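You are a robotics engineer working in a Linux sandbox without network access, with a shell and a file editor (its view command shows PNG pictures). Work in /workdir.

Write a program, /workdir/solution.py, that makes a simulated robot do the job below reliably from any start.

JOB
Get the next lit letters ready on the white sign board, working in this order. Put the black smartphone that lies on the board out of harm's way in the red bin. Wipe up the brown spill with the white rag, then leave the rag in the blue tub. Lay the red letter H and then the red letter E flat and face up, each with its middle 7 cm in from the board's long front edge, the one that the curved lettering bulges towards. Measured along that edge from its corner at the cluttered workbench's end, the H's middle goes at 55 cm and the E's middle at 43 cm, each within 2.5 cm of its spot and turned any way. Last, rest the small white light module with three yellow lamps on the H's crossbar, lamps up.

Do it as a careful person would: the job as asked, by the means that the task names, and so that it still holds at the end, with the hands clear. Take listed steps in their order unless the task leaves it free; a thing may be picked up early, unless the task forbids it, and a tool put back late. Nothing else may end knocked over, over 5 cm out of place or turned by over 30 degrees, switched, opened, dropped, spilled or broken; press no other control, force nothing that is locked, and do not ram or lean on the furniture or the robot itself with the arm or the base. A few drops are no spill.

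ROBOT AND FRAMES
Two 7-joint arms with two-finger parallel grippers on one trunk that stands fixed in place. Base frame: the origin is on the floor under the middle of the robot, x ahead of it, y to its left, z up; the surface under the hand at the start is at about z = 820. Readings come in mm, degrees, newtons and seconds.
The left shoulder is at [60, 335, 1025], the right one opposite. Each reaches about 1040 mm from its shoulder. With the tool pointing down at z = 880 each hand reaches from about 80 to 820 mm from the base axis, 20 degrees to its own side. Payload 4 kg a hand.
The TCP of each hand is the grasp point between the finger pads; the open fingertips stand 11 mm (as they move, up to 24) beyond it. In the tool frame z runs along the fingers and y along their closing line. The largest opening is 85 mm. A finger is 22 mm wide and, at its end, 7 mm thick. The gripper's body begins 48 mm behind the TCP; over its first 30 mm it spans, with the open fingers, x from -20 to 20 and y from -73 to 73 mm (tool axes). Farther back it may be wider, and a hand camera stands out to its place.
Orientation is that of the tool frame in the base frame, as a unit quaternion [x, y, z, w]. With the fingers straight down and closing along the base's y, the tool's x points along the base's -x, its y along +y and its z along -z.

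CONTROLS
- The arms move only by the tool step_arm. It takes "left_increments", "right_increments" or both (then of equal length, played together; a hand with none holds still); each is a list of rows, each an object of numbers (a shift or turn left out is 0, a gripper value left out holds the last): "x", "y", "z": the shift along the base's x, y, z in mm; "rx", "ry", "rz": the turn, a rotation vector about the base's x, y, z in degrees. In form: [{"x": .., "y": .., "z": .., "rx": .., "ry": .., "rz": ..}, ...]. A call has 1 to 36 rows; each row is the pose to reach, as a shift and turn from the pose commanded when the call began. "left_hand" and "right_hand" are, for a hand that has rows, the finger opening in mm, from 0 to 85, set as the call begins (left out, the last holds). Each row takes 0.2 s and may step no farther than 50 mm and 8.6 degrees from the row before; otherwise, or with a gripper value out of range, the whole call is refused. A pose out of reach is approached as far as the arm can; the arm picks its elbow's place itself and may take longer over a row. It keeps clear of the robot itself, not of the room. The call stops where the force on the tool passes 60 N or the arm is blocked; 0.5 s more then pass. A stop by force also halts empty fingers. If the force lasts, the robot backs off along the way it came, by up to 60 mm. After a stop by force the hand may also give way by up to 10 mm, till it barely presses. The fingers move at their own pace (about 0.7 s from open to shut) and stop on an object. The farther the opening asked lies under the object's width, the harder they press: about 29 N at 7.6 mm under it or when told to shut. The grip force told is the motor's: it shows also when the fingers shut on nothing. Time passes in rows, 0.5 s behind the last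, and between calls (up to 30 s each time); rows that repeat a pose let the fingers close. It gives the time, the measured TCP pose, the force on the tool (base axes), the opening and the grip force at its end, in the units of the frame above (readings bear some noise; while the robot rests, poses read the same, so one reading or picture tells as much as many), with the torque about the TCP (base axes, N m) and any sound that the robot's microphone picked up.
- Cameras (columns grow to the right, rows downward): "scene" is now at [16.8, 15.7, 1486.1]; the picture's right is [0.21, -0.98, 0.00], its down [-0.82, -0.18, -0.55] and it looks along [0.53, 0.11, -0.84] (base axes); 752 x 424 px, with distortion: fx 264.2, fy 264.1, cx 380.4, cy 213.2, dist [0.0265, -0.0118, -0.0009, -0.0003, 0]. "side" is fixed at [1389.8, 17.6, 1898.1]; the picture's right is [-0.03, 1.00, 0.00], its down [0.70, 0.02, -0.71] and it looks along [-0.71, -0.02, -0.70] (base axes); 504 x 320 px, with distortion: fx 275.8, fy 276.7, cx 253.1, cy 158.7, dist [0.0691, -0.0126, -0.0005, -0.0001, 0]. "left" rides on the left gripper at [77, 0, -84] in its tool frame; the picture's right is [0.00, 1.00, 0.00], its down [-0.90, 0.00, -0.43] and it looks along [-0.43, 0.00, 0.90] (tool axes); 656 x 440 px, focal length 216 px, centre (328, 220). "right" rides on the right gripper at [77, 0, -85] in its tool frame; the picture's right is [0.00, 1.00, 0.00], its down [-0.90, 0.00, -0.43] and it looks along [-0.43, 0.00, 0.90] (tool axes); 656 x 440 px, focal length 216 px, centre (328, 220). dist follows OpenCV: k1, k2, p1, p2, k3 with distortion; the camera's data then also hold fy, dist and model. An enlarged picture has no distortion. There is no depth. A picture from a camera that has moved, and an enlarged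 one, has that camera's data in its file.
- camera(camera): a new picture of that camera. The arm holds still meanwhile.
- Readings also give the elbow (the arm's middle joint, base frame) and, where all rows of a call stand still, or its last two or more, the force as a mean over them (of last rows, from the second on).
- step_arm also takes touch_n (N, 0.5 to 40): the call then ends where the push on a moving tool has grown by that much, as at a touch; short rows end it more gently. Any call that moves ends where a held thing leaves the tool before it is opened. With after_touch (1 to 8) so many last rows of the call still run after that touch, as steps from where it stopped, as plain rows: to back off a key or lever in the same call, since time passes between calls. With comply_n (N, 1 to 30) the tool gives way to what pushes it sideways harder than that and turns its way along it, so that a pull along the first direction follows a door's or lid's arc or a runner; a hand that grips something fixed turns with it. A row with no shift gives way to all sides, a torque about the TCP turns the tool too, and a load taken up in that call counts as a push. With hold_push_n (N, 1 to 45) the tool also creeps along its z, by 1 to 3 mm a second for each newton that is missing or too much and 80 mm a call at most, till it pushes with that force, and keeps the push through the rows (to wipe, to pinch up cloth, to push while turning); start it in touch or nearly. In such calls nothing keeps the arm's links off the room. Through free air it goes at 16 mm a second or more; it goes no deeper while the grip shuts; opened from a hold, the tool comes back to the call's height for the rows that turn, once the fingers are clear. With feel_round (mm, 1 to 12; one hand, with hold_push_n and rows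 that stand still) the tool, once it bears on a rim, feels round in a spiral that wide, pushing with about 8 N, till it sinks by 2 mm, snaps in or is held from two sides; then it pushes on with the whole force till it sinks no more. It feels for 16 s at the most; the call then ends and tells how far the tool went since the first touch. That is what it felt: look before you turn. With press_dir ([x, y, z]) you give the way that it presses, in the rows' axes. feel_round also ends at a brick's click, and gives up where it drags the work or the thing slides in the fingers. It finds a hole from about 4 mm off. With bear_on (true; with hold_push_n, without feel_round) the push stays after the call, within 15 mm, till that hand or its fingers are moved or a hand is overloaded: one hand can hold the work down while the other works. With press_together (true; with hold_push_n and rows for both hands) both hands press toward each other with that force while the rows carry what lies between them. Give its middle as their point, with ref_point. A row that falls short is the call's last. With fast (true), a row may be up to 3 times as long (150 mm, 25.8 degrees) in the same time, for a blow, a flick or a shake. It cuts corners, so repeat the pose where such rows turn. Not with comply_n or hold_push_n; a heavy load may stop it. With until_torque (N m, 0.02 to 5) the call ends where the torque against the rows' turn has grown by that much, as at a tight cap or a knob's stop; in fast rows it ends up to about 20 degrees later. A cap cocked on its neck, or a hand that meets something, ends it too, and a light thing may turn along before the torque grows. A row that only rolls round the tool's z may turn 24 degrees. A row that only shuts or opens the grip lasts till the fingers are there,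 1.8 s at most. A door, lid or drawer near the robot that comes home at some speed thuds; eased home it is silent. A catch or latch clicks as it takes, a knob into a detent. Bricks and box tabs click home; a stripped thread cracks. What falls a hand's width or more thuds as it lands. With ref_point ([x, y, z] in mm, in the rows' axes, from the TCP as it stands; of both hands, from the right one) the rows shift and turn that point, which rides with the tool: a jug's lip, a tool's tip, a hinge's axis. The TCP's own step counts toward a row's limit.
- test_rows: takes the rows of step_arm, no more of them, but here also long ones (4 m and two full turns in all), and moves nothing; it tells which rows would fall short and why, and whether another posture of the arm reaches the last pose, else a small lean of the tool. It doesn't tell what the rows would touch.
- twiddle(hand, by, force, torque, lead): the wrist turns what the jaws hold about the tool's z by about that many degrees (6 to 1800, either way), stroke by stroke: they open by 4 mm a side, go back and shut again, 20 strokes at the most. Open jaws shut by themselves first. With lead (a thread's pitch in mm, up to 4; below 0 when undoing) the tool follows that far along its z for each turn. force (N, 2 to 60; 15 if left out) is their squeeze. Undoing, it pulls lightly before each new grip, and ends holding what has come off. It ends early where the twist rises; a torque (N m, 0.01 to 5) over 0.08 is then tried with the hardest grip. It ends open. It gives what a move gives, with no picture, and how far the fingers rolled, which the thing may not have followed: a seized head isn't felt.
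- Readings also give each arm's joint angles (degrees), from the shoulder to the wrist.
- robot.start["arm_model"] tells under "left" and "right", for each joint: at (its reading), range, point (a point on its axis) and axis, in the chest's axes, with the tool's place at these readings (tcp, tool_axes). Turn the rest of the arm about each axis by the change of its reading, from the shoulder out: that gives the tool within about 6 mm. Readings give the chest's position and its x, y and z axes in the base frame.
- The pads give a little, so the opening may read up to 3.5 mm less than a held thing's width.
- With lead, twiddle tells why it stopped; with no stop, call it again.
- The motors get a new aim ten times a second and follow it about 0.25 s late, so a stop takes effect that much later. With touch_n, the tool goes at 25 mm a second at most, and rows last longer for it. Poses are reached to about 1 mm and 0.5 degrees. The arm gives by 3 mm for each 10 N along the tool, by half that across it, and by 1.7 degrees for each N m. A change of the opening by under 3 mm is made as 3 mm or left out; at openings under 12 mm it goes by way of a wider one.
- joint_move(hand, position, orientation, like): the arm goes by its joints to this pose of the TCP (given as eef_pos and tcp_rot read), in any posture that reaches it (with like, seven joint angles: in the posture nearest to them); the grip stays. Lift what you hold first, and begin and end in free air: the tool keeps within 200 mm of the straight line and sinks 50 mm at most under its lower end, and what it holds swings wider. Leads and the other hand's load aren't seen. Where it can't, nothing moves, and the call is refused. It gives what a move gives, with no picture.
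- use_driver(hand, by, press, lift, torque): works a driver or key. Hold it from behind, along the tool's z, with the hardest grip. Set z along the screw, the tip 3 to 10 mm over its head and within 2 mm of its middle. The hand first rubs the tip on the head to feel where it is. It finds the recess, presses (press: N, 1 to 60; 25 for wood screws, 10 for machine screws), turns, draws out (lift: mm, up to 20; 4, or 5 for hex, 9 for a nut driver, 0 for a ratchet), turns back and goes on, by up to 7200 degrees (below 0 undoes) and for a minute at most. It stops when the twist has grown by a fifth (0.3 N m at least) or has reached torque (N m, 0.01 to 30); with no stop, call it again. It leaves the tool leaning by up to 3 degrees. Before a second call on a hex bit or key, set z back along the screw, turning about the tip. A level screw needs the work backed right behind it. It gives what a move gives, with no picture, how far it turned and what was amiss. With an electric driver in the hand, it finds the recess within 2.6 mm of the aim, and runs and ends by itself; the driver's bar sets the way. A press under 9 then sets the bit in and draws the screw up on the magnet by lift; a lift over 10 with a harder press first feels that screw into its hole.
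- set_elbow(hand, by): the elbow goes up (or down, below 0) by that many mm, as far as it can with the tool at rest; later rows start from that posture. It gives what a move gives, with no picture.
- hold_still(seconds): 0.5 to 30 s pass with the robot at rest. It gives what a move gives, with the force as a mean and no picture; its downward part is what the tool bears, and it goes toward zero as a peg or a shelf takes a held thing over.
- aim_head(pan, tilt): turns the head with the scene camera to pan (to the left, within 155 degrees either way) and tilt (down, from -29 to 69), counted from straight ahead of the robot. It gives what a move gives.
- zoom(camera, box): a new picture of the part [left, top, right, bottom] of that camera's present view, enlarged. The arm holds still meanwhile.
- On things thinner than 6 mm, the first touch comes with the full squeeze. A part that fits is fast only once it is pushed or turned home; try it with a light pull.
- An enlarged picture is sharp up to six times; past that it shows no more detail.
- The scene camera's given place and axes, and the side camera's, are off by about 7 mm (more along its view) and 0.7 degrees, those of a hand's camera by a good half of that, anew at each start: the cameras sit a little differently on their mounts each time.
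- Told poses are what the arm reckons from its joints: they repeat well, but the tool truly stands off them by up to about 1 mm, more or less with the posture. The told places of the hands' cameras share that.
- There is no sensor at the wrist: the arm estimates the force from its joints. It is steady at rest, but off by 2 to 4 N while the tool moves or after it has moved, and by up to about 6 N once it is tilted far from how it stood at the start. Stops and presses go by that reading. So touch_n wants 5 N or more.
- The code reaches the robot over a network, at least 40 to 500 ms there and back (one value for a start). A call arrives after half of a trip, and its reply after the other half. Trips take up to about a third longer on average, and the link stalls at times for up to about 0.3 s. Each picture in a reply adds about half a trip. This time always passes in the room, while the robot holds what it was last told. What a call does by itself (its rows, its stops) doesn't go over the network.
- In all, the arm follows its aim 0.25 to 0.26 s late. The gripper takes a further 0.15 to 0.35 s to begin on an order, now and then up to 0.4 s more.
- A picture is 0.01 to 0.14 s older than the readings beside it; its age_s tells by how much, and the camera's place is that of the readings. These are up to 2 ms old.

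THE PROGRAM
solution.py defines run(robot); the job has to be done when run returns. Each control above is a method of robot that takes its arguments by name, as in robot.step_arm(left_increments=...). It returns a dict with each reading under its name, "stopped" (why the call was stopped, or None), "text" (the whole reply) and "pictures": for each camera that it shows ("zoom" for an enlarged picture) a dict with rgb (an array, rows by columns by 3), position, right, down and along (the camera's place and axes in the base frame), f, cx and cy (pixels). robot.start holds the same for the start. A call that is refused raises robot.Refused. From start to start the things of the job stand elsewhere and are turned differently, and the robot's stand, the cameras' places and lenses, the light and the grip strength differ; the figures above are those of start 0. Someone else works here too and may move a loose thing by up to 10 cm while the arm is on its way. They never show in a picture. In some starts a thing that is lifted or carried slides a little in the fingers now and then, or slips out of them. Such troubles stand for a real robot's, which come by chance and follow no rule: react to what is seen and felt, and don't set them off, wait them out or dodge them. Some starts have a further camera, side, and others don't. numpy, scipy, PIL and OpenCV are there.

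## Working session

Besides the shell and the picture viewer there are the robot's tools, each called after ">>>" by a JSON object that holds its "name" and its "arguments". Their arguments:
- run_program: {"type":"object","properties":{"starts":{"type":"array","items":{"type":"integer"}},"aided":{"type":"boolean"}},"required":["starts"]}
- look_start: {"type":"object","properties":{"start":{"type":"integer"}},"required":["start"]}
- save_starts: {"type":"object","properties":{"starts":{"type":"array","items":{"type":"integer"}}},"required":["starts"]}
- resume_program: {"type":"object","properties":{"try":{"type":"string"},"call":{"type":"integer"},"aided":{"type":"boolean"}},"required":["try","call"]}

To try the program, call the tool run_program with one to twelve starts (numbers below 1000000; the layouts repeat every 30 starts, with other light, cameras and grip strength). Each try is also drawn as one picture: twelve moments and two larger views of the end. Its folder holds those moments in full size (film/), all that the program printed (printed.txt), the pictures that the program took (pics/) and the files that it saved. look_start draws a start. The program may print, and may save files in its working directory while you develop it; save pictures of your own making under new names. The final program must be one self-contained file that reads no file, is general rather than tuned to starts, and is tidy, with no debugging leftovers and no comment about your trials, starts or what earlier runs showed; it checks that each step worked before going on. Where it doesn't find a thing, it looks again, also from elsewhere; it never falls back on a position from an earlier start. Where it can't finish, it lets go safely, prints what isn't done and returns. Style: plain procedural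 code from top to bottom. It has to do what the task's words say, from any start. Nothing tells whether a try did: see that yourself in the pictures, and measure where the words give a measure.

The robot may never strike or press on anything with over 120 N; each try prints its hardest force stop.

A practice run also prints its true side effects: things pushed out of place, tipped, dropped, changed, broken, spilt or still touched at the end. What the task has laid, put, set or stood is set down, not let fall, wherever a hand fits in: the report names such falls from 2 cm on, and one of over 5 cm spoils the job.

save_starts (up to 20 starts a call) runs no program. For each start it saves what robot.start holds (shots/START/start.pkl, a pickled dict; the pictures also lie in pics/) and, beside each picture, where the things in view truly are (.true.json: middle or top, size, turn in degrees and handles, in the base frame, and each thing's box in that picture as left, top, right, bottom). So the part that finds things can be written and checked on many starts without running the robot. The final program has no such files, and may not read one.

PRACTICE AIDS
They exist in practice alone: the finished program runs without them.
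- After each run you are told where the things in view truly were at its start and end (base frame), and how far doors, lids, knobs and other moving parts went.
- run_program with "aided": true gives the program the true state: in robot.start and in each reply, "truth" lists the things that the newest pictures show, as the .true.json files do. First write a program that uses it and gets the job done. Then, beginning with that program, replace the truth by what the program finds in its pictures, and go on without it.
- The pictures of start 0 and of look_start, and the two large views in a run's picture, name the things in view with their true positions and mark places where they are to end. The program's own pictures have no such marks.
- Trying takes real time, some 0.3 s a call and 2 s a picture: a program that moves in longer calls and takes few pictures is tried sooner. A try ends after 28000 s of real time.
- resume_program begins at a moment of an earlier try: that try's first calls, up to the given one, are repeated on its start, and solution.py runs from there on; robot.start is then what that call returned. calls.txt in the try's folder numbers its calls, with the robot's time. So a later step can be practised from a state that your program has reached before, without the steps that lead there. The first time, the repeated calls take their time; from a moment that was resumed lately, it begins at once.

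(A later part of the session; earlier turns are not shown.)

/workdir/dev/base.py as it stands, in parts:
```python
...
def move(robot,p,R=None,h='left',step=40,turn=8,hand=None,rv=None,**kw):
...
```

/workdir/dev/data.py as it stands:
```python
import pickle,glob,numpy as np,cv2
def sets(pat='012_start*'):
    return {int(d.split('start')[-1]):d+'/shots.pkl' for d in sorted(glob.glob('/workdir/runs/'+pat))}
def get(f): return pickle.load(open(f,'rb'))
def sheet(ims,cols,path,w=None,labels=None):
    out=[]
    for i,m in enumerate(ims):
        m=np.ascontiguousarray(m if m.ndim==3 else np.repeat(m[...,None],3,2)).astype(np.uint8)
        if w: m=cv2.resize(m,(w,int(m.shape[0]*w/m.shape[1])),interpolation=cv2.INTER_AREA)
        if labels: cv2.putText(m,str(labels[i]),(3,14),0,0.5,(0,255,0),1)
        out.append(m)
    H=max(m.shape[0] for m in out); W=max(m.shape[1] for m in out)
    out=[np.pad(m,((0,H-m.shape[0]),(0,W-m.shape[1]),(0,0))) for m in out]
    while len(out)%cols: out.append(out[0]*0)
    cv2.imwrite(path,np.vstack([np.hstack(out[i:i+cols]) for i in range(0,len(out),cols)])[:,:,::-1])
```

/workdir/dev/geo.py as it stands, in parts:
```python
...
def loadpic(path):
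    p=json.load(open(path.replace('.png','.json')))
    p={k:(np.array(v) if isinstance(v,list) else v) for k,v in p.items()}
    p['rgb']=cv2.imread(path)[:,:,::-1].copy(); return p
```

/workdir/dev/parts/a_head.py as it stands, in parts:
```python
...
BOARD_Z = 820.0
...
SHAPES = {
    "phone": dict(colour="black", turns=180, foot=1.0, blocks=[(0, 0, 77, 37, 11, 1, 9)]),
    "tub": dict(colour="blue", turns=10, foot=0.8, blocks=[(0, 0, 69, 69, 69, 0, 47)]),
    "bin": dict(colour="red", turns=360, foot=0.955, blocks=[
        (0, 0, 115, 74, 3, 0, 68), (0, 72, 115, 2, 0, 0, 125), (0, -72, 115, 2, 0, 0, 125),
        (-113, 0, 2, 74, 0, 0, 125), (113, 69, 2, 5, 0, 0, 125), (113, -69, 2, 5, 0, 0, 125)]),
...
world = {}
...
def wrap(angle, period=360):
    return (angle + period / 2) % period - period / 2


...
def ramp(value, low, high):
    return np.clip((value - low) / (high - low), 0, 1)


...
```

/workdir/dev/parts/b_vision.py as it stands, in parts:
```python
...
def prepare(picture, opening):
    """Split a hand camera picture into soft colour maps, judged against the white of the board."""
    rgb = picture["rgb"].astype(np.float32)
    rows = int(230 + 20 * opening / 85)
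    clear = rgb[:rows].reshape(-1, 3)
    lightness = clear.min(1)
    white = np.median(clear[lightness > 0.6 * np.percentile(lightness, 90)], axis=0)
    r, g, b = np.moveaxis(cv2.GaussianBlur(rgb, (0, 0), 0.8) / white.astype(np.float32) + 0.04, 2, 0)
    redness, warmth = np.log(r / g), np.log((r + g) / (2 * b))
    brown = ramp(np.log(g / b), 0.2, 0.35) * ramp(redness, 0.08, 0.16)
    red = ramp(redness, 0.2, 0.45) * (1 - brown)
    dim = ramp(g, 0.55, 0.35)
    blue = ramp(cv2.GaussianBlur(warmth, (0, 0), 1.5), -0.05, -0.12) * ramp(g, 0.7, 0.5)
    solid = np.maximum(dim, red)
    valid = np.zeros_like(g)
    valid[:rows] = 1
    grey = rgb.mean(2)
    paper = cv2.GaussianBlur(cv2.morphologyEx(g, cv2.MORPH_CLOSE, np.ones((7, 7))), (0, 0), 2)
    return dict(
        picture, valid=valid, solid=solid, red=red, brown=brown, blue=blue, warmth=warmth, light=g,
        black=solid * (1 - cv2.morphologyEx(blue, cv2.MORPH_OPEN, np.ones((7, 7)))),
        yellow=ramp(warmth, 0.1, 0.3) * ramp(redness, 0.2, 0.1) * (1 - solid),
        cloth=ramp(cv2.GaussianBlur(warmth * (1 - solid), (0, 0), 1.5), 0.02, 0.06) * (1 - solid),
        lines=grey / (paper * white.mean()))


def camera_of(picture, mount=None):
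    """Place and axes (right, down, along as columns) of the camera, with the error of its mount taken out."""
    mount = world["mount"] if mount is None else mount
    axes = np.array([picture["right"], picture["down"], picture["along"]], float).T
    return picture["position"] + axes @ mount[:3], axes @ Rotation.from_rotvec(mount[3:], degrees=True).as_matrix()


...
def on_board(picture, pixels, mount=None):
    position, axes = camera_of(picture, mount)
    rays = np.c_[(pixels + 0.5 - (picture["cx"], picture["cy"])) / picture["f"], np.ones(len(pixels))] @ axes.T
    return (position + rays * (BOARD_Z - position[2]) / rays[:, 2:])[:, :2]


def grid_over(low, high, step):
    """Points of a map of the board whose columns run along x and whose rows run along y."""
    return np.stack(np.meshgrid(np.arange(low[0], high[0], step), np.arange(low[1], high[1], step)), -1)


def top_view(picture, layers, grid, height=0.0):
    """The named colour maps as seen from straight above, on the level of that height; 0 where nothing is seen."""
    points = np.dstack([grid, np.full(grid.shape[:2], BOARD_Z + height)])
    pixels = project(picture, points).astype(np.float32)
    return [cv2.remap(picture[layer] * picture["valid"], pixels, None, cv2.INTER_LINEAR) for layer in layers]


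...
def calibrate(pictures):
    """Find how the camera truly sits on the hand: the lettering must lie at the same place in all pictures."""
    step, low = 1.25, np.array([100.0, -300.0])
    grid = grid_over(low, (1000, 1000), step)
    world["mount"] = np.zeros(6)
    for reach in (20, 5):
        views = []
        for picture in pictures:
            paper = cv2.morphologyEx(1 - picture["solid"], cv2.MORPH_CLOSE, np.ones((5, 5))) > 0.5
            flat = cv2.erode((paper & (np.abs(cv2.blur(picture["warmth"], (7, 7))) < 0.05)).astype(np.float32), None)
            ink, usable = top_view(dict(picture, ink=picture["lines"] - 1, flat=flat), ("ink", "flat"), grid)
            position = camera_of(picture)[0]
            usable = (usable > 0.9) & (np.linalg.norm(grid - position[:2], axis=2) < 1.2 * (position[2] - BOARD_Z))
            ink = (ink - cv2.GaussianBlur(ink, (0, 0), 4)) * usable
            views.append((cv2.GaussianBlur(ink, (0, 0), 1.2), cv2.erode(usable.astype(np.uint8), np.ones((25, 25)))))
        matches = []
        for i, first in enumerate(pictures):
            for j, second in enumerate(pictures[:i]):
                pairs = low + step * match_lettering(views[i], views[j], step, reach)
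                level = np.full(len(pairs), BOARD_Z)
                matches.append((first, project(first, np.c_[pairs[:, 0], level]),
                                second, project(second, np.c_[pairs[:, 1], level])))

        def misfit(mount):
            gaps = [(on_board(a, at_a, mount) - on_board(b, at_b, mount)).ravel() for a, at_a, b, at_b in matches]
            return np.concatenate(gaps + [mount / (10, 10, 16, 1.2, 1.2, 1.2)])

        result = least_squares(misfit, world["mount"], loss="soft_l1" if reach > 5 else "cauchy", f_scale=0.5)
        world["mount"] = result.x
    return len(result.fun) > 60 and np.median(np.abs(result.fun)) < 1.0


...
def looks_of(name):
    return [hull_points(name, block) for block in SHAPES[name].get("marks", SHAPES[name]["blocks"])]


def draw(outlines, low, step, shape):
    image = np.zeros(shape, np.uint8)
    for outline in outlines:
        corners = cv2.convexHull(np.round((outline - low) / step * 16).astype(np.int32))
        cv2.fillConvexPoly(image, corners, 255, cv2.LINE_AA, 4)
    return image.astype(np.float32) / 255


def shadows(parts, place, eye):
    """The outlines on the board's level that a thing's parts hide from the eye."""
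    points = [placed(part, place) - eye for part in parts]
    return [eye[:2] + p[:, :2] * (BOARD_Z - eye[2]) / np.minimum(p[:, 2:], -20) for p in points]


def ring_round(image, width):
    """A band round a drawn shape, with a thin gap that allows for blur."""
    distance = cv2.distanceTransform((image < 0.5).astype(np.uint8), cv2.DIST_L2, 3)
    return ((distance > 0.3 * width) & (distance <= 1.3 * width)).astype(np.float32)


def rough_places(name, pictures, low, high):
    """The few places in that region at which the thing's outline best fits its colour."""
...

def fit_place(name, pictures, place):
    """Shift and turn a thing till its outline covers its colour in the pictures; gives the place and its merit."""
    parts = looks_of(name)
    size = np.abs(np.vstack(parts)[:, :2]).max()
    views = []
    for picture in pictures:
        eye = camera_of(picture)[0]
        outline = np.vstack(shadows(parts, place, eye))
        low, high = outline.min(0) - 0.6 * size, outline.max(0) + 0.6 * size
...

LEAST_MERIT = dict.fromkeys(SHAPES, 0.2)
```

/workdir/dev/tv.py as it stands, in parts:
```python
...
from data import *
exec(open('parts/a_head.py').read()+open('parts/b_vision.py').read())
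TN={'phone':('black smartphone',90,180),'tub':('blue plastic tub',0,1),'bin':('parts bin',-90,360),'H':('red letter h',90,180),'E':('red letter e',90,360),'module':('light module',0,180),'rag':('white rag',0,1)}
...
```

View /workdir/dev/m1.png

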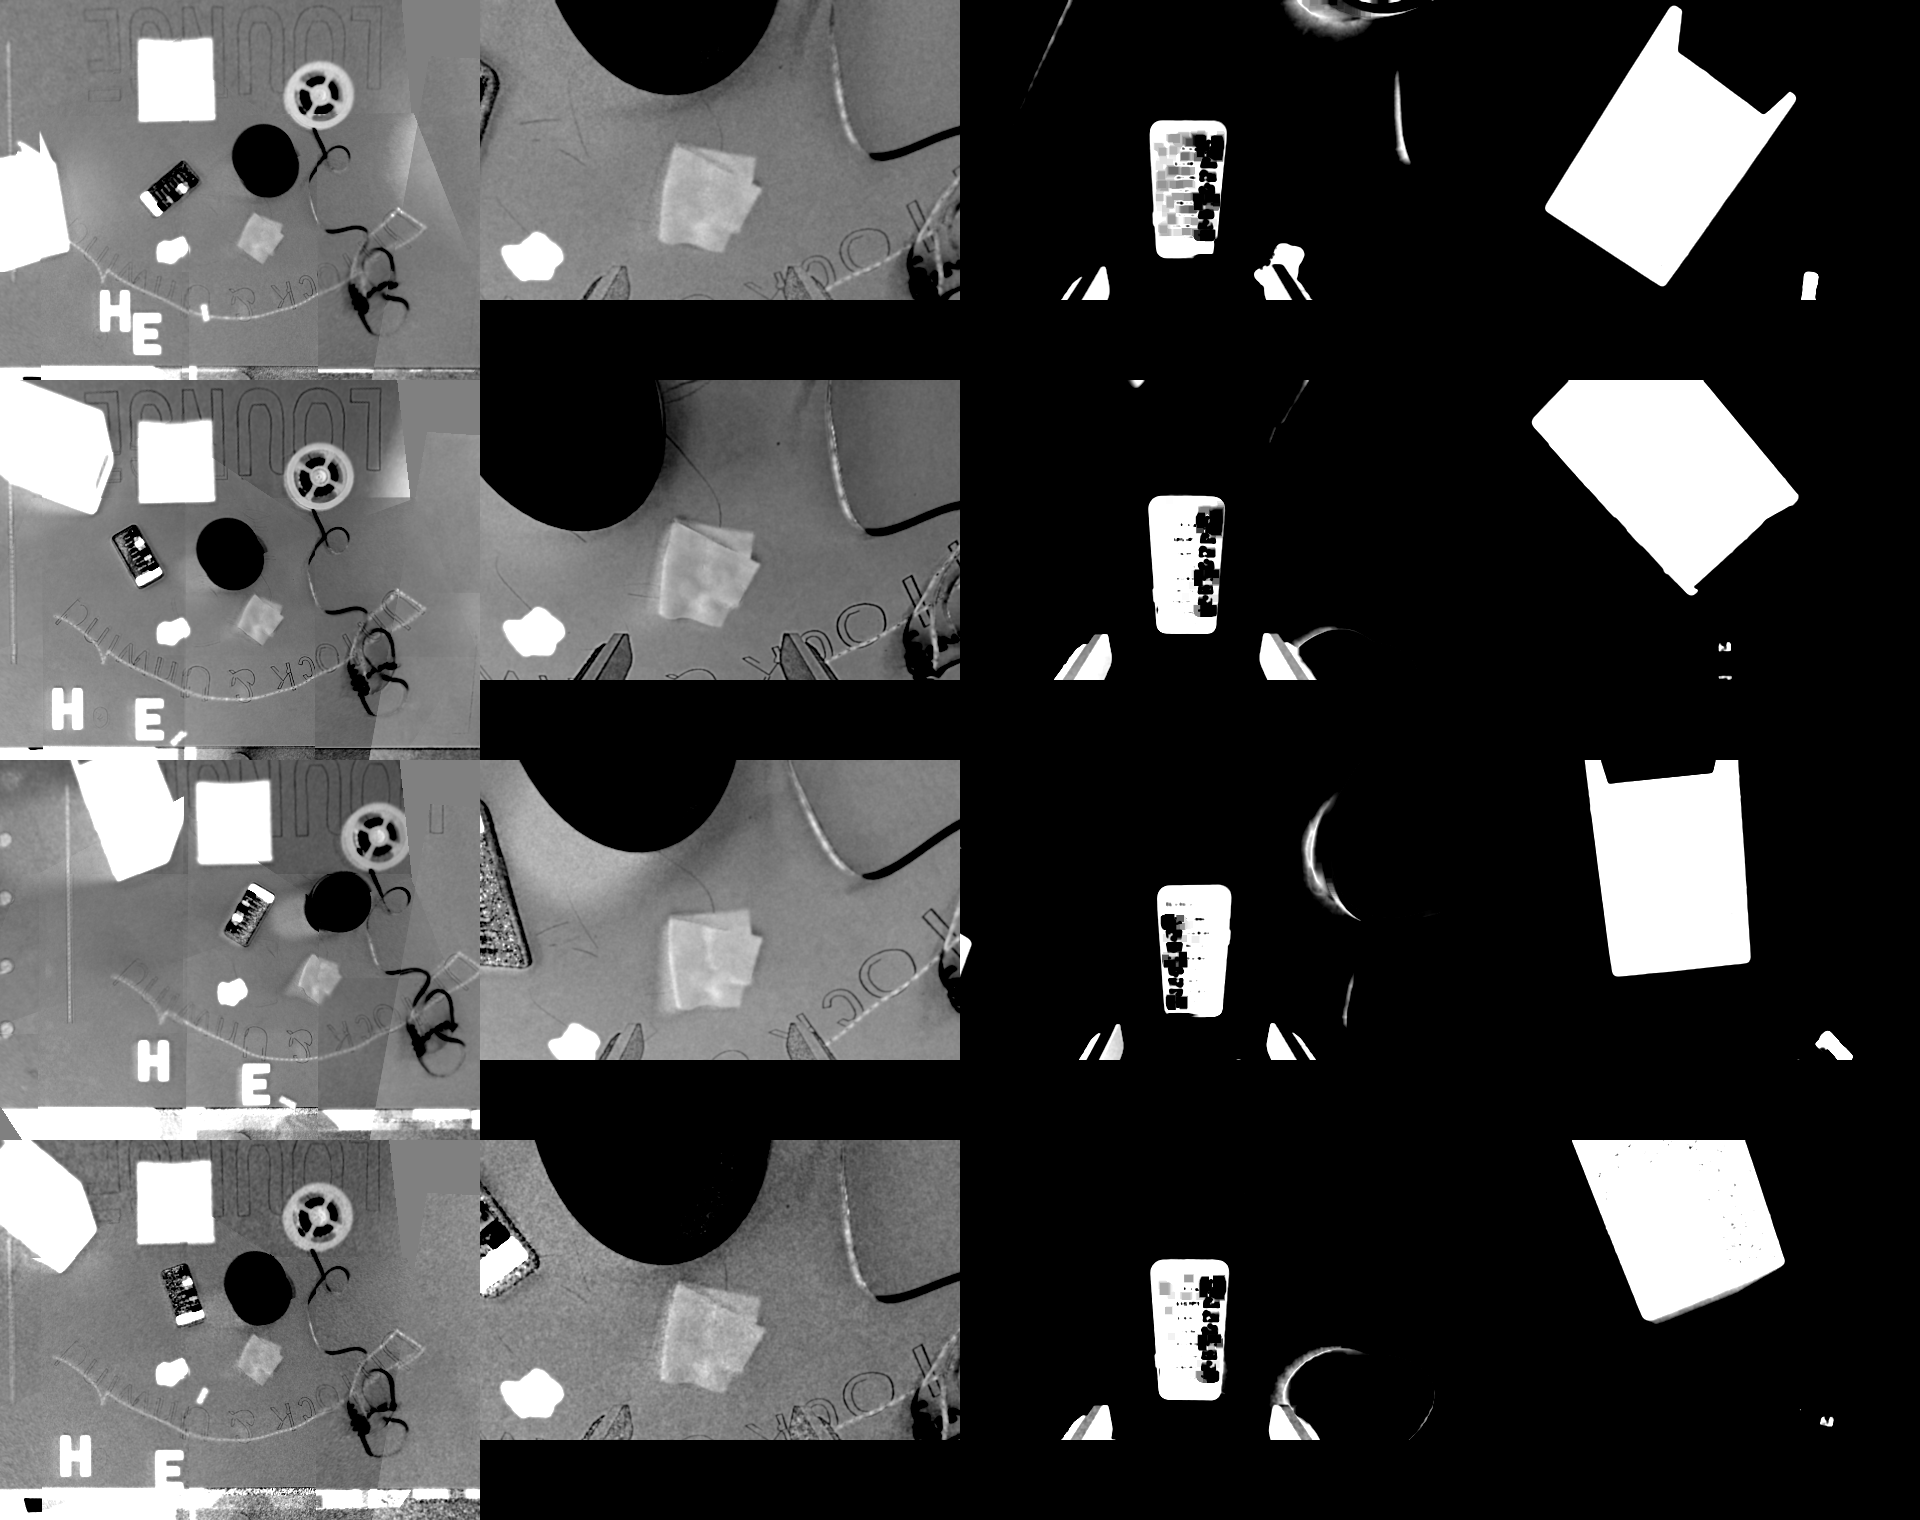

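```bash
cd /workdir/dev && python3 - <<'E'
s=open('parts/b_vision.py').read()
old=s[s.index("    valid = np.zeros_like(g)"):s.index("def camera_of")]
new='''    valid = np.zeros_like(g)
    valid[:rows] = 1
    tint = cv2.GaussianBlur(np.clip(warmth, -0.06, 0.12) * (1 - solid), (0, 0), 1.5)
    coarse = cv2.resize((128 + 1000 * tint[:rows]).astype(np.uint8), None, fx=0.1, fy=0.1, interpolation=cv2.INTER_AREA)
    backdrop = cv2.medianBlur(cv2.copyMakeBorder(coarse, 15, 15, 15, 15, cv2.BORDER_REFLECT), 31)[15:-15, 15:-15]
    tint[:rows] -= (cv2.resize(backdrop.astype(np.float32), (tint.shape[1], rows)) - 127.5) / 1000
    return dict(
        picture, valid=valid, solid=solid, red=red, brown=brown, blue=blue, warmth=warmth, light=g, tint=tint,
        black=cv2.morphologyEx(solid, cv2.MORPH_CLOSE, np.ones((5, 5))),
        yellow=ramp(warmth, 0.1, 0.3) * ramp(redness, 0.2, 0.1) * (1 - solid),
        cloth=ramp(tint, 0.01, 0.03) * (1 - solid))


'''
s=s.replace(old,new)
s=s.replace('''dict(picture, ink=picture["lines"] - 1, flat=flat), ("ink", "flat"), grid)''','''dict(picture, flat=flat), ("light", "flat"), grid)''')
s=s.replace('''            ink = (ink - cv2.GaussianBlur(ink, (0, 0), 4)) * usable
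''','''            ink = (ink / (cv2.GaussianBlur(ink, (0, 0), 4) + 0.01) - 1) * usable
''')
old=s[s.index("def fit_place"):s.index("LEAST_MERIT = ")]
new='''def views_of(name, pictures, place):
    """Top views round a thing from the three pictures that show it best."""
    parts = looks_of(name)
    size = np.abs(np.vstack(parts)[:, :2]).max()
    views = []
    for picture in pictures:
        eye = camera_of(picture)[0]
        outlines = shadows(parts, place, eye)
        low, high = np.vstack(outlines).min(0) - 0.7 * size, np.vstack(outlines).max(0) + 0.7 * size
        step = (high - low).max() / 200
        layers = (SHAPES[name]["colour"], "solid", "valid")
        colour, solid, valid = top_view(picture, layers, grid_over(low, high, step))
        inside = draw(outlines, low, step, valid.shape)
        seen = (inside * valid).sum() / inside.sum()
        if seen > 0.5:
            bare = valid - np.maximum(solid, colour)
            views.append(dict(weight=seen ** 4 / np.linalg.norm(eye - [*place[:2], BOARD_Z]) ** 2, eye=eye, low=low,
                              step=step, colour=colour, valid=valid,
                              gain=cv2.GaussianBlur(colour - bare, (0, 0), 1.5) / inside.sum()))
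    return sorted(views, key=lambda view: -view["weight"])[:3]


def fit_place(name, pictures, guess):
    """Shift and turn a thing till its outline covers its colour; gives the place and how well it stands out there."""
    parts, turns = looks_of(name), SHAPES[name]["turns"]
    size = np.abs(np.vstack(parts)[:, :2]).max()
    views = views_of(name, pictures, guess)
    if not views:
        return guess, 0.0

    def outline(view, at):
        return draw(shadows(parts, at, view["eye"]), view["low"], view["step"], view["valid"].shape)

    def cover(at):
        return sum(view["weight"] * (outline(view, at) * view["gain"]).sum() for view in views)

    moves = [move for move in np.vstack([np.eye(3), -np.eye(3)]) * (1, 1, 60 / size * (turns > 10)) if move.any()]
    ends = []
    for spin in range(0, turns, SHAPES[name].get("spin", 180)):
        place, stride = guess + (0, 0, spin), size / 12
        best = cover(place)
        while stride > 0.15:
            scores = [cover(place + stride * move) for move in moves]
            if max(scores) > best:
                best, place = max(scores), place + stride * moves[np.argmax(scores)]
            else:
                stride /= 2
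        ends.append((best, place))
    place = max(ends, key=lambda end: end[0])[1]
    world["ends"] = sorted([round(float(e[0] / sum(v["weight"] for v in views)), 3) for e in ends if abs(wrap(e[1][2] - place[2])) > 30 or e[1] is place])[::-1][:2]  #DEV
    merits = []
    for view in views:
        inside = outline(view, place)
        areas = (inside, ring_round(inside, size / 7 / view["step"]))
        shares = [(area * view["colour"]).sum() / max((area * view["valid"]).sum(), 1) for area in areas]
        merits.append(shares[0] - shares[1])
    return place, np.average(merits, weights=[view["weight"] for view in views])


def find(name, pictures, near=None, within=140.0):
    """The place of a thing in these pictures (anywhere on the board, or near a point), or None."""
    low, high = ((50, -300), (1150, 1150)) if near is None else (near[:2] - within, near[:2] + within)
    fits = [fit_place(name, pictures, guess) for guess in rough_places(name, pictures, low, high)]
    if not fits:
        world["merits"] = []  #DEV
        return None
    place, merit = fit_place(name, pictures, max(fits, key=lambda fit: fit[1])[0])
    world["merits"] = [round(float(merit), 2)] + sorted([round(float(f[1]), 2) for f in fits if np.linalg.norm(f[0][:2] - place[:2]) > 30])[::-1][:1] + [world["ends"]]  #DEV
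    return place if merit > LEAST_MERIT[name] else None

'''
s=s.replace(old,new)
open('parts/b_vision.py','w').write(s)
s=open('parts/a_head.py').read()
s=s.replace('turns=360, foot=0.955','turns=360, spin=45, foot=0.955')
open('parts/a_head.py','w').write(s)
E
python3 tv.py board,bin,phone,rag | sort -k2,2 -s
```

```text
240 True [ 0.02 -0.7  -1.02  0.54  0.32 -0.1 ] 1.3s board [-411.9 -613.8   89.9]
242 True [-3.78  2.06 -2.72  0.17 -0.14  0.18] 1.1s board [-413.3 -611.5   90. ]
244 True [ 1.72  7.72 -2.06  0.34 -0.05  0.66] 1.2s board [-413.3 -610.3   90. ]
247 True [-1.28  1.14  9.35  0.51  0.07  0.21] 1.1s board [-411.  -610.5   90. ]
250 True [ 0.95  1.03 -3.3  -0.38  0.19  0.07] 1.1s board [-412.5 -609.8   90. ]
252 True [ 5.14  8.87  1.82  0.67 -0.69  0.59] 1.2s board [-409.8 -612.    90. ]
255 True [-3.91 -4.1  -8.61 -0.22 -0.08  0.18] 1.2s board [-413.  -609.1   90. ]
256 True [-4.13  2.85  6.09 -0.12  0.03  0.25] 1.2s board [-412.1 -609.7   90.1]
257 True [ 1.64 -2.1  -0.48 -0.13 -0.12  0.16] 1.1s board [-410.3 -613.4   90.1]
260 True [ 0.7   0.04 -9.32  0.25 -0.16 -0.12] 1.1s board [-412.5 -611.    89.9]
262 True [-1.49 -3.02  2.55  0.14 -0.26 -0.26] 1.0s board [-413.  -610.2   90.1]
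269 True [ 3.54 -3.08  1.74 -0.06  0.36 -0.21] 1.0s board [-411.3 -609.5   90.1]
240 bin   2.1  -1.3  -0.3 [0.98, [0.874, 0.846]] 1.4s | hover   2.3  -1.4  -0.5 [0.98, [0.89, 0.85]] 1.0s
242 bin   3.2   4.2   0.6 [0.97, 0.0, [0.809, 0.711]] 2.6s | hover   1.3   2.6   0.2 [0.99, 0.0, [0.886, 0.863]] 0.9s
244 bin  -1.8  -0.6  -0.4 [0.96, [0.656, 0.613]] 2.2s | hover  -4.2  -0.7   0.2 [0.97, [0.918, 0.867]] 0.7s
247 bin   1.7   3.3   0.8 [0.96, [0.861, 0.71]] 1.9s | hover   0.4   2.4   0.2 [0.98, [0.87, 0.832]] 1.0s
250 bin  -2.7  -3.5  -1.7 [0.94, [0.86, 0.734]] 0.8s | hover  -1.9  -2.6  -0.5 [0.99, [0.832, 0.763]] 1.1s
252 bin   2.2  -1.1   0.3 [0.96, [0.526, 0.486]] 2.2s | hover  -0.3  -3.2   0.5 [0.96, [0.91, 0.867]] 0.9s
255 bin  -2.6   1.7  -0.5 [0.96, [0.872, 0.674]] 1.4s | hover  -0.4   0.6   0.2 [0.98, [0.891, 0.839]] 1.1s
256 bin  -1.8   0.9   0.2 [0.97, [0.819, 0.757]] 2.2s | hover  -0.7   1.7   0.2 [0.98, [0.877, 0.831]] 1.1s
257 bin   1.0  -1.8  -0.1 [0.96, 0.0, [0.893, 0.796]] 1.8s | hover  -0.1  -2.0   0.2 [0.98, [0.915, 0.843]] 0.7s
260 bin  -0.5  -2.6   0.1 [0.97, 0.0, [0.835, 0.768]] 3.0s | hover  -0.3  -2.7  -0.2 [0.98, [0.915, 0.839]] 0.8s
262 bin  -2.3   1.6  -0.6 [0.98, [0.885, 0.724]] 1.2s | hover   0.3   1.8  -0.6 [0.99, [0.73, 0.73]] 0.7s
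269 bin   0.1   4.5  -0.3 [0.96, [0.906, 0.721]] 1.1s | hover  -0.4   3.2  -0.5 [0.98, [0.893, 0.854]] 1.0s
240 phone   1.8  -1.6  -0.4 [0.85, 0.42, [0.635]] 0.2s | hover   1.2   0.6  -1.0 [0.87, 0.0, [0.647]] 0.0s
242 phone   1.0   0.1  -1.5 [0.88, 0.41, [0.761]] 0.2s | hover  -0.4   1.2  -0.9 [0.89, 0.43, [0.708]] 0.0s
244 phone  -3.3  -0.3  -0.4 [0.87, 0.48, [0.701]] 0.2s | hover  -5.2   1.1  -0.1 [0.88, 0.51, [0.704]] 0.1s
247 phone  -0.3   1.6  -0.4 [0.85, 0.44, [0.694]] 0.2s | hover  -1.4   2.0  -0.1 [0.88, 0.07, [0.655]] 0.0s
250 phone  -1.9  -1.6  -0.2 [0.88, 0.41, [0.747]] 0.2s | hover  -2.1  -2.0  -0.2 [0.89, 0.0, [0.713]] 0.1s
252 phone  -1.5  -0.2   0.5 [0.87, 0.4, [0.731]] 0.2s | hover   0.4  -4.9  -0.1 [0.88, 0.36, [0.699]] 0.0s
255 phone  -3.0   1.2  -0.6 [0.88, 0.36, [0.732]] 0.2s | hover  -2.2   1.8  -0.6 [0.88, 0.0, [0.672]] 0.0s
256 phone  -1.3   1.6  -0.1 [0.86, 0.44, [0.704]] 0.2s | hover  -2.1   1.6  -0.1 [0.89, 0.55, [0.721]] 0.0s
257 phone  -1.1  -1.8   0.5 [0.85, 0.47, [0.619]] 0.2s | hover  -0.4  -1.0   0.0 [0.86, 0.0, [0.636]] 0.0s
260 phone  -0.1  -2.1   0.3 [0.87, 0.4, [0.785]] 0.2s | hover  -1.0  -2.2  -0.2 [0.9, 0.3, [0.699]] 0.0s
262 phone  -2.8   0.4   0.8 [0.89, 0.42, [0.76]] 0.2s | hover  -2.1   0.6   0.8 [0.9, 0.0, [0.684]] 0.0s
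269 phone  -0.8   1.9  -0.2 [0.9, 0.42, [0.76]] 0.2s | hover  -1.8   1.8  -0.2 [0.9, 0.0, [0.695]] 0.0s
240 rag   0.6  -0.7   0.0 [0.73, 0.09, [0.724]] 0.2s | hover   2.0   0.2   0.0 [0.7, [0.759]] 0.0s
242 rag  -0.6   3.5   0.0 [0.61, 0.1, [0.681]] 0.1s | hover   2.7   2.5   0.0 [0.61, [0.642]] 0.0s
244 rag  -4.8   1.9   0.0 [0.71, 0.38, [0.681]] 0.2s | hover  -1.7   1.2   0.0 [0.64, [0.566]] 0.0s
247 rag  -1.0   3.8   0.0 [0.75, 0.12, [0.633]] 0.2s | hover   0.9   2.0   0.0 [0.7, [0.796]] 0.0s
250 rag  -2.9   0.8   0.0 [0.65, 0.36, [0.521]] 0.2s | hover   0.4  -0.4   0.0 [0.58, [0.533]] 0.0s
252 rag  -1.3   2.2   0.0 [0.72, 0.15, [0.716]] 0.2s | hover  -0.4  -0.6   0.0 [0.7, [0.721]] 0.0s
255 rag  -1.6   6.0   0.0 [0.73, 0.1, [0.656]] 0.1s | hover   0.4   4.7   0.0 [0.64, 0.35, [0.826]] 0.0s
256 rag  -2.1   2.5   0.0 [0.73, 0.14, [0.591]] 0.1s | hover   0.4   2.8   0.0 [0.69, [0.763]] 0.0s
257 rag  -1.5   0.7   0.0 [0.76, 0.15, [0.636]] 0.2s | hover   1.7  -0.6   0.0 [0.69, [0.793]] 0.0s
260 rag  -1.8   2.2   0.0 [0.64, 0.14, [0.67]] 0.2s | hover   1.5   1.7   0.0 [0.61, [0.693]] 0.0s
262 rag  -3.2   1.7   0.0 [0.69, 0.13, [0.586]] 0.2s | hover   0.9   2.0   0.0 [0.62, [0.595]] 0.0s
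269 rag  -1.9   2.7   0.0 [0.71, 0.41, [0.677]] 0.1s | hover   1.2   2.3   0.0 [0.63, [0.6]] 0.0s
```

```bash
cd /workdir/dev && python3 - <<'E'
s=open('parts/b_vision.py').read()
s=s.replace('''        world["mount"] = result.x
''','''        world["mount"] = result.x
        world["dbg"] = (views, matches, result)  #DEV
''')
open('parts/b_vision.py','w').write(s)
E
cat > t2.py <<'E'
from tv import *
S=sets(); ims=[]
for n in S:
    P=[prepare(p,p['opening']) for p in get(S[n])]
    out=[]
    for sel in (P[:6],P):
        calibrate(sel); views,M,res=world['dbg']
        out.append(np.round(world['mount'],2))
        if sel is not P:
            info=[(len(m[1]),round(float(np.median(np.linalg.norm(on_board(m[0],m[1])-on_board(m[2],m[3]),axis=1))),1)) for m in M if len(m[1])]
            if n in (252,240): ims+=[np.clip(128+1200*v[0],0,255)*(0.6+0.4*v[1]) for v in views]
    print(n,*out,info)
sheet(ims,6,'m1.png',w=330)
E
python3 t2.py
```

```text
240 [ 0.02 -0.7  -1.02  0.54  0.32 -0.1 ] [ 0.11 -2.17 -0.78  0.36  0.32 -0.22] [(17, 0.4), (1, 0.8), (8, 0.4), (9, 0.4), (2, 1.1), (15, 0.4), (6, 3.3)]
242 [-3.78  2.06 -2.72  0.17 -0.14  0.18] [-3.94  0.69 -2.23 -0.03 -0.11  0.1 ] [(17, 0.2), (19, 0.4), (13, 0.5), (4, 1.3), (19, 0.2), (5, 0.8)]
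244 [ 1.72  7.72 -2.06  0.34 -0.05  0.66] [ 1.28  5.8  -4.76  0.04  0.02  0.46] [(15, 0.3), (7, 3.3), (1, 0.8), (7, 1.5), (20, 0.4), (7, 4.5)]
247 [-1.28  1.14  9.35  0.51  0.07  0.21] [-1.45 -0.28  7.95  0.29  0.1   0.23] [(20, 0.2), (19, 0.4), (11, 0.2), (5, 3.2), (16, 0.2), (2, 3.0), (9, 4.1)]
250 [ 0.95  1.03 -3.3  -0.38  0.19  0.07] [ 0.86  1.55 -3.42 -0.32  0.2   0.1 ] [(26, 0.2), (4, 0.6), (2, 0.4), (18, 0.4), (12, 0.4), (1, 0.1), (23, 0.5), (2, 0.8), (12, 4.9)]
252 [ 5.14  8.87  1.82  0.67 -0.69  0.59] [ 3.48  3.9  -3.47 -0.12 -0.42  0.52] [(15, 0.2), (5, 3.4), (6, 4.4), (1, 1.4), (7, 2.3), (18, 0.3), (8, 3.2)]
255 [-3.91 -4.1  -8.61 -0.22 -0.08  0.18] [-3.76 -3.48 -8.75 -0.14 -0.09  0.21] [(8, 0.5), (10, 0.6), (19, 0.3), (19, 0.4), (8, 0.5), (17, 0.3), (2, 1.9), (9, 0.2), (2, 4.2)]
256 [-4.13  2.85  6.09 -0.12  0.03  0.25] [-4.09  3.34  6.52 -0.05  0.02  0.25] [(17, 0.2), (26, 0.6), (11, 0.3), (3, 3.0), (17, 0.3), (1, 3.7), (7, 4.8)]
257 [ 1.64 -2.1  -0.48 -0.13 -0.12  0.16] [ 1.92 -1.82 -0.63 -0.08 -0.14  0.2 ] [(21, 0.4), (7, 1.2), (15, 1.0), (16, 0.4), (7, 0.7), (10, 0.2), (3, 0.4), (6, 1.0)]
260 [ 0.7   0.04 -9.32  0.25 -0.16 -0.12] [ 0.24  0.06 -9.63  0.25 -0.12 -0.22] [(23, 0.2), (1, 2.3), (15, 0.4), (8, 0.1), (18, 0.2), (1, 3.4), (12, 1.6), (2, 2.5)]
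262 [-1.49 -3.02  2.55  0.14 -0.26 -0.26] [-1.34 -1.99  2.97  0.28 -0.28 -0.24] [(15, 0.2), (7, 0.3), (15, 0.2), (19, 0.2), (6, 0.7), (15, 0.2), (5, 2.5)]
269 [ 3.54 -3.08  1.74 -0.06  0.36 -0.21] [ 3.19 -3.52  1.81 -0.13  0.4  -0.25] [(26, 0.1), (2, 0.4), (2, 0.1), (11, 0.2), (8, 0.2), (4, 0.2), (19, 0.2), (4, 3.6)]
```

View /workdir/dev/m1.png

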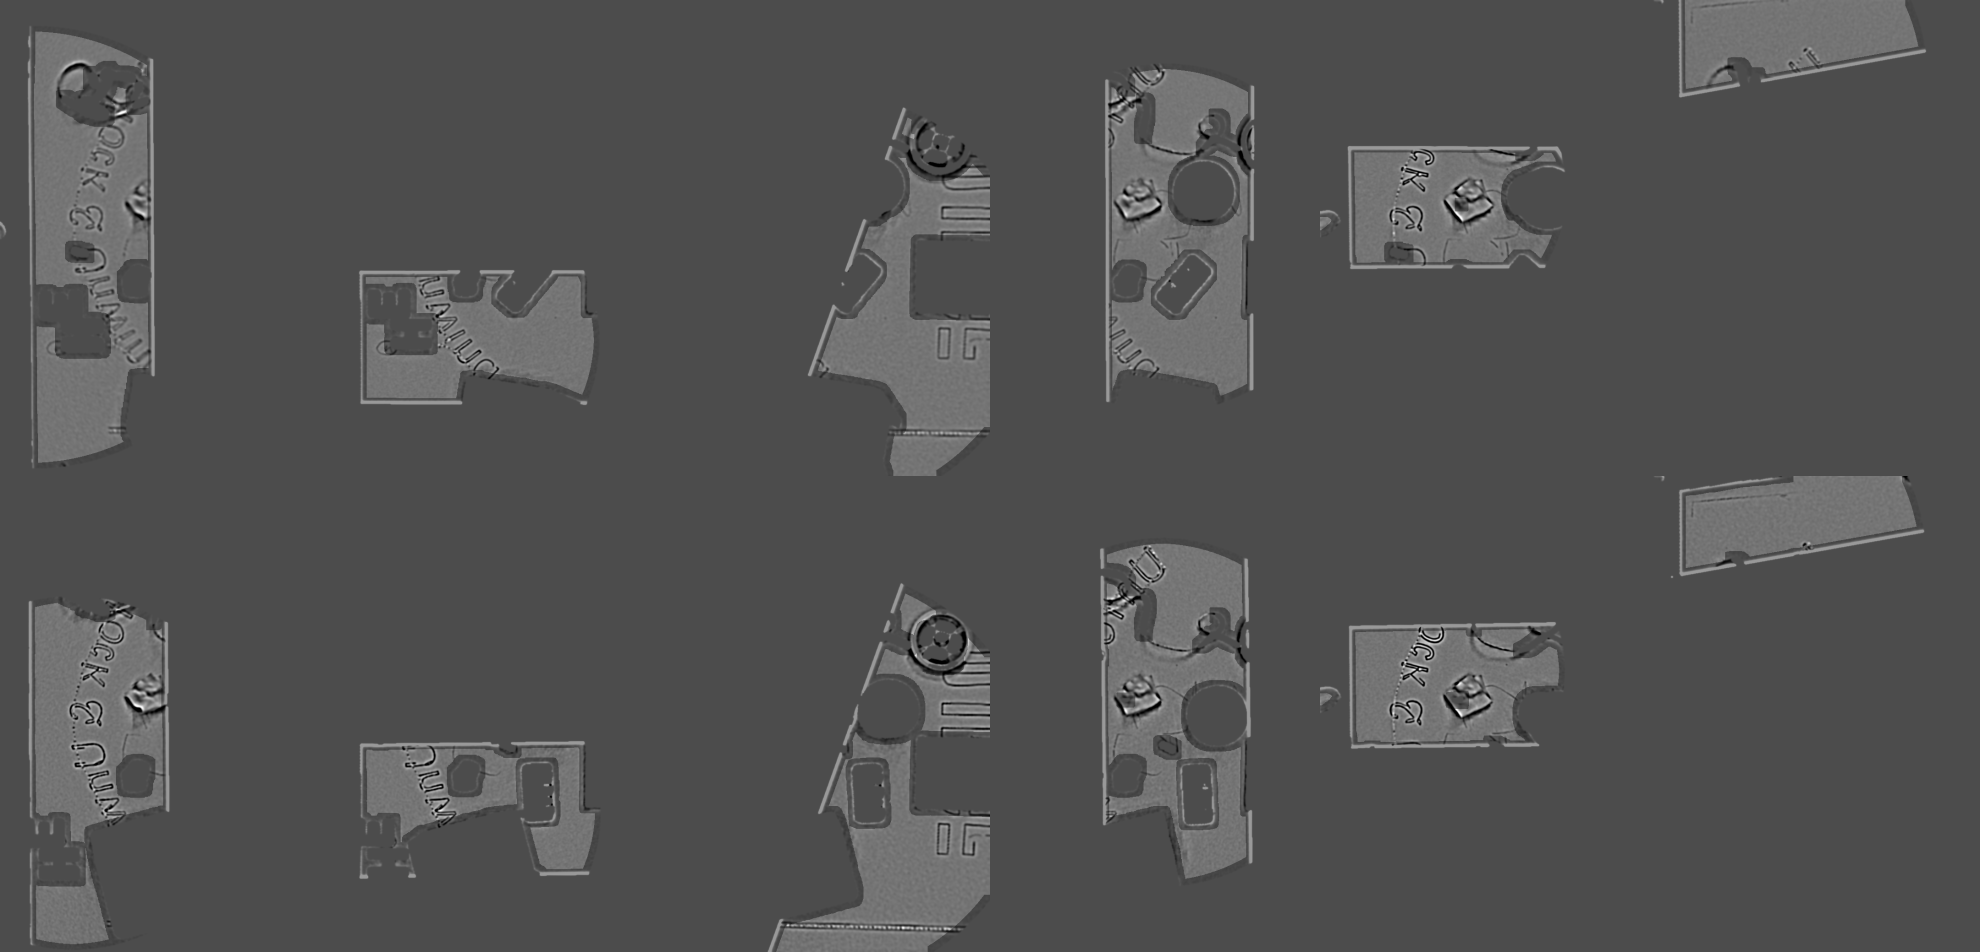

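```bash
cd /workdir/dev && ls ../runs/010_start0/pics | grep left.png | tr '\n' ' '; cat > t2.py <<'E'
from tv import *
from geo import loadpic
import glob
world['mount']=np.zeros(6); ims=[]
for f in sorted(glob.glob('../runs/010_start0/pics/*_left.png'))[:5]:
    p=prepare(loadpic(f),7)
    g=grid_over((350,345),(590,585),0.75)
    t=top_view(p,['tint'],g)[0]
    print(f,[(th,int((t[60:-60,60:-60]>th).sum()*.56)) for th in (0.015,0.03,0.06,0.1)])
    ims+=[p['rgb'][:320,108:548],np.clip(128+1500*p['tint'],0,255)[:320,108:548]]
sheet(ims,4,'m1.png')
E
python3 t2.py
```

```text
039_left.png 048_left.png 051_left.png 060_left.png 069_left.png 072_left.png ../runs/010_start0/pics/039_left.png [(0.015, 1409), (0.03, 741), (0.06, 266), (0.1, 177)]
../runs/010_start0/pics/048_left.png [(0.015, 439), (0.03, 390), (0.06, 315), (0.1, 227)]
../runs/010_start0/pics/051_left.png [(0.015, 435), (0.03, 380), (0.06, 313), (0.1, 225)]
../runs/010_start0/pics/060_left.png [(0.015, 380), (0.03, 330), (0.06, 261), (0.1, 176)]
../runs/010_start0/pics/069_left.png [(0.015, 423), (0.03, 374), (0.06, 304), (0.1, 213)]
```

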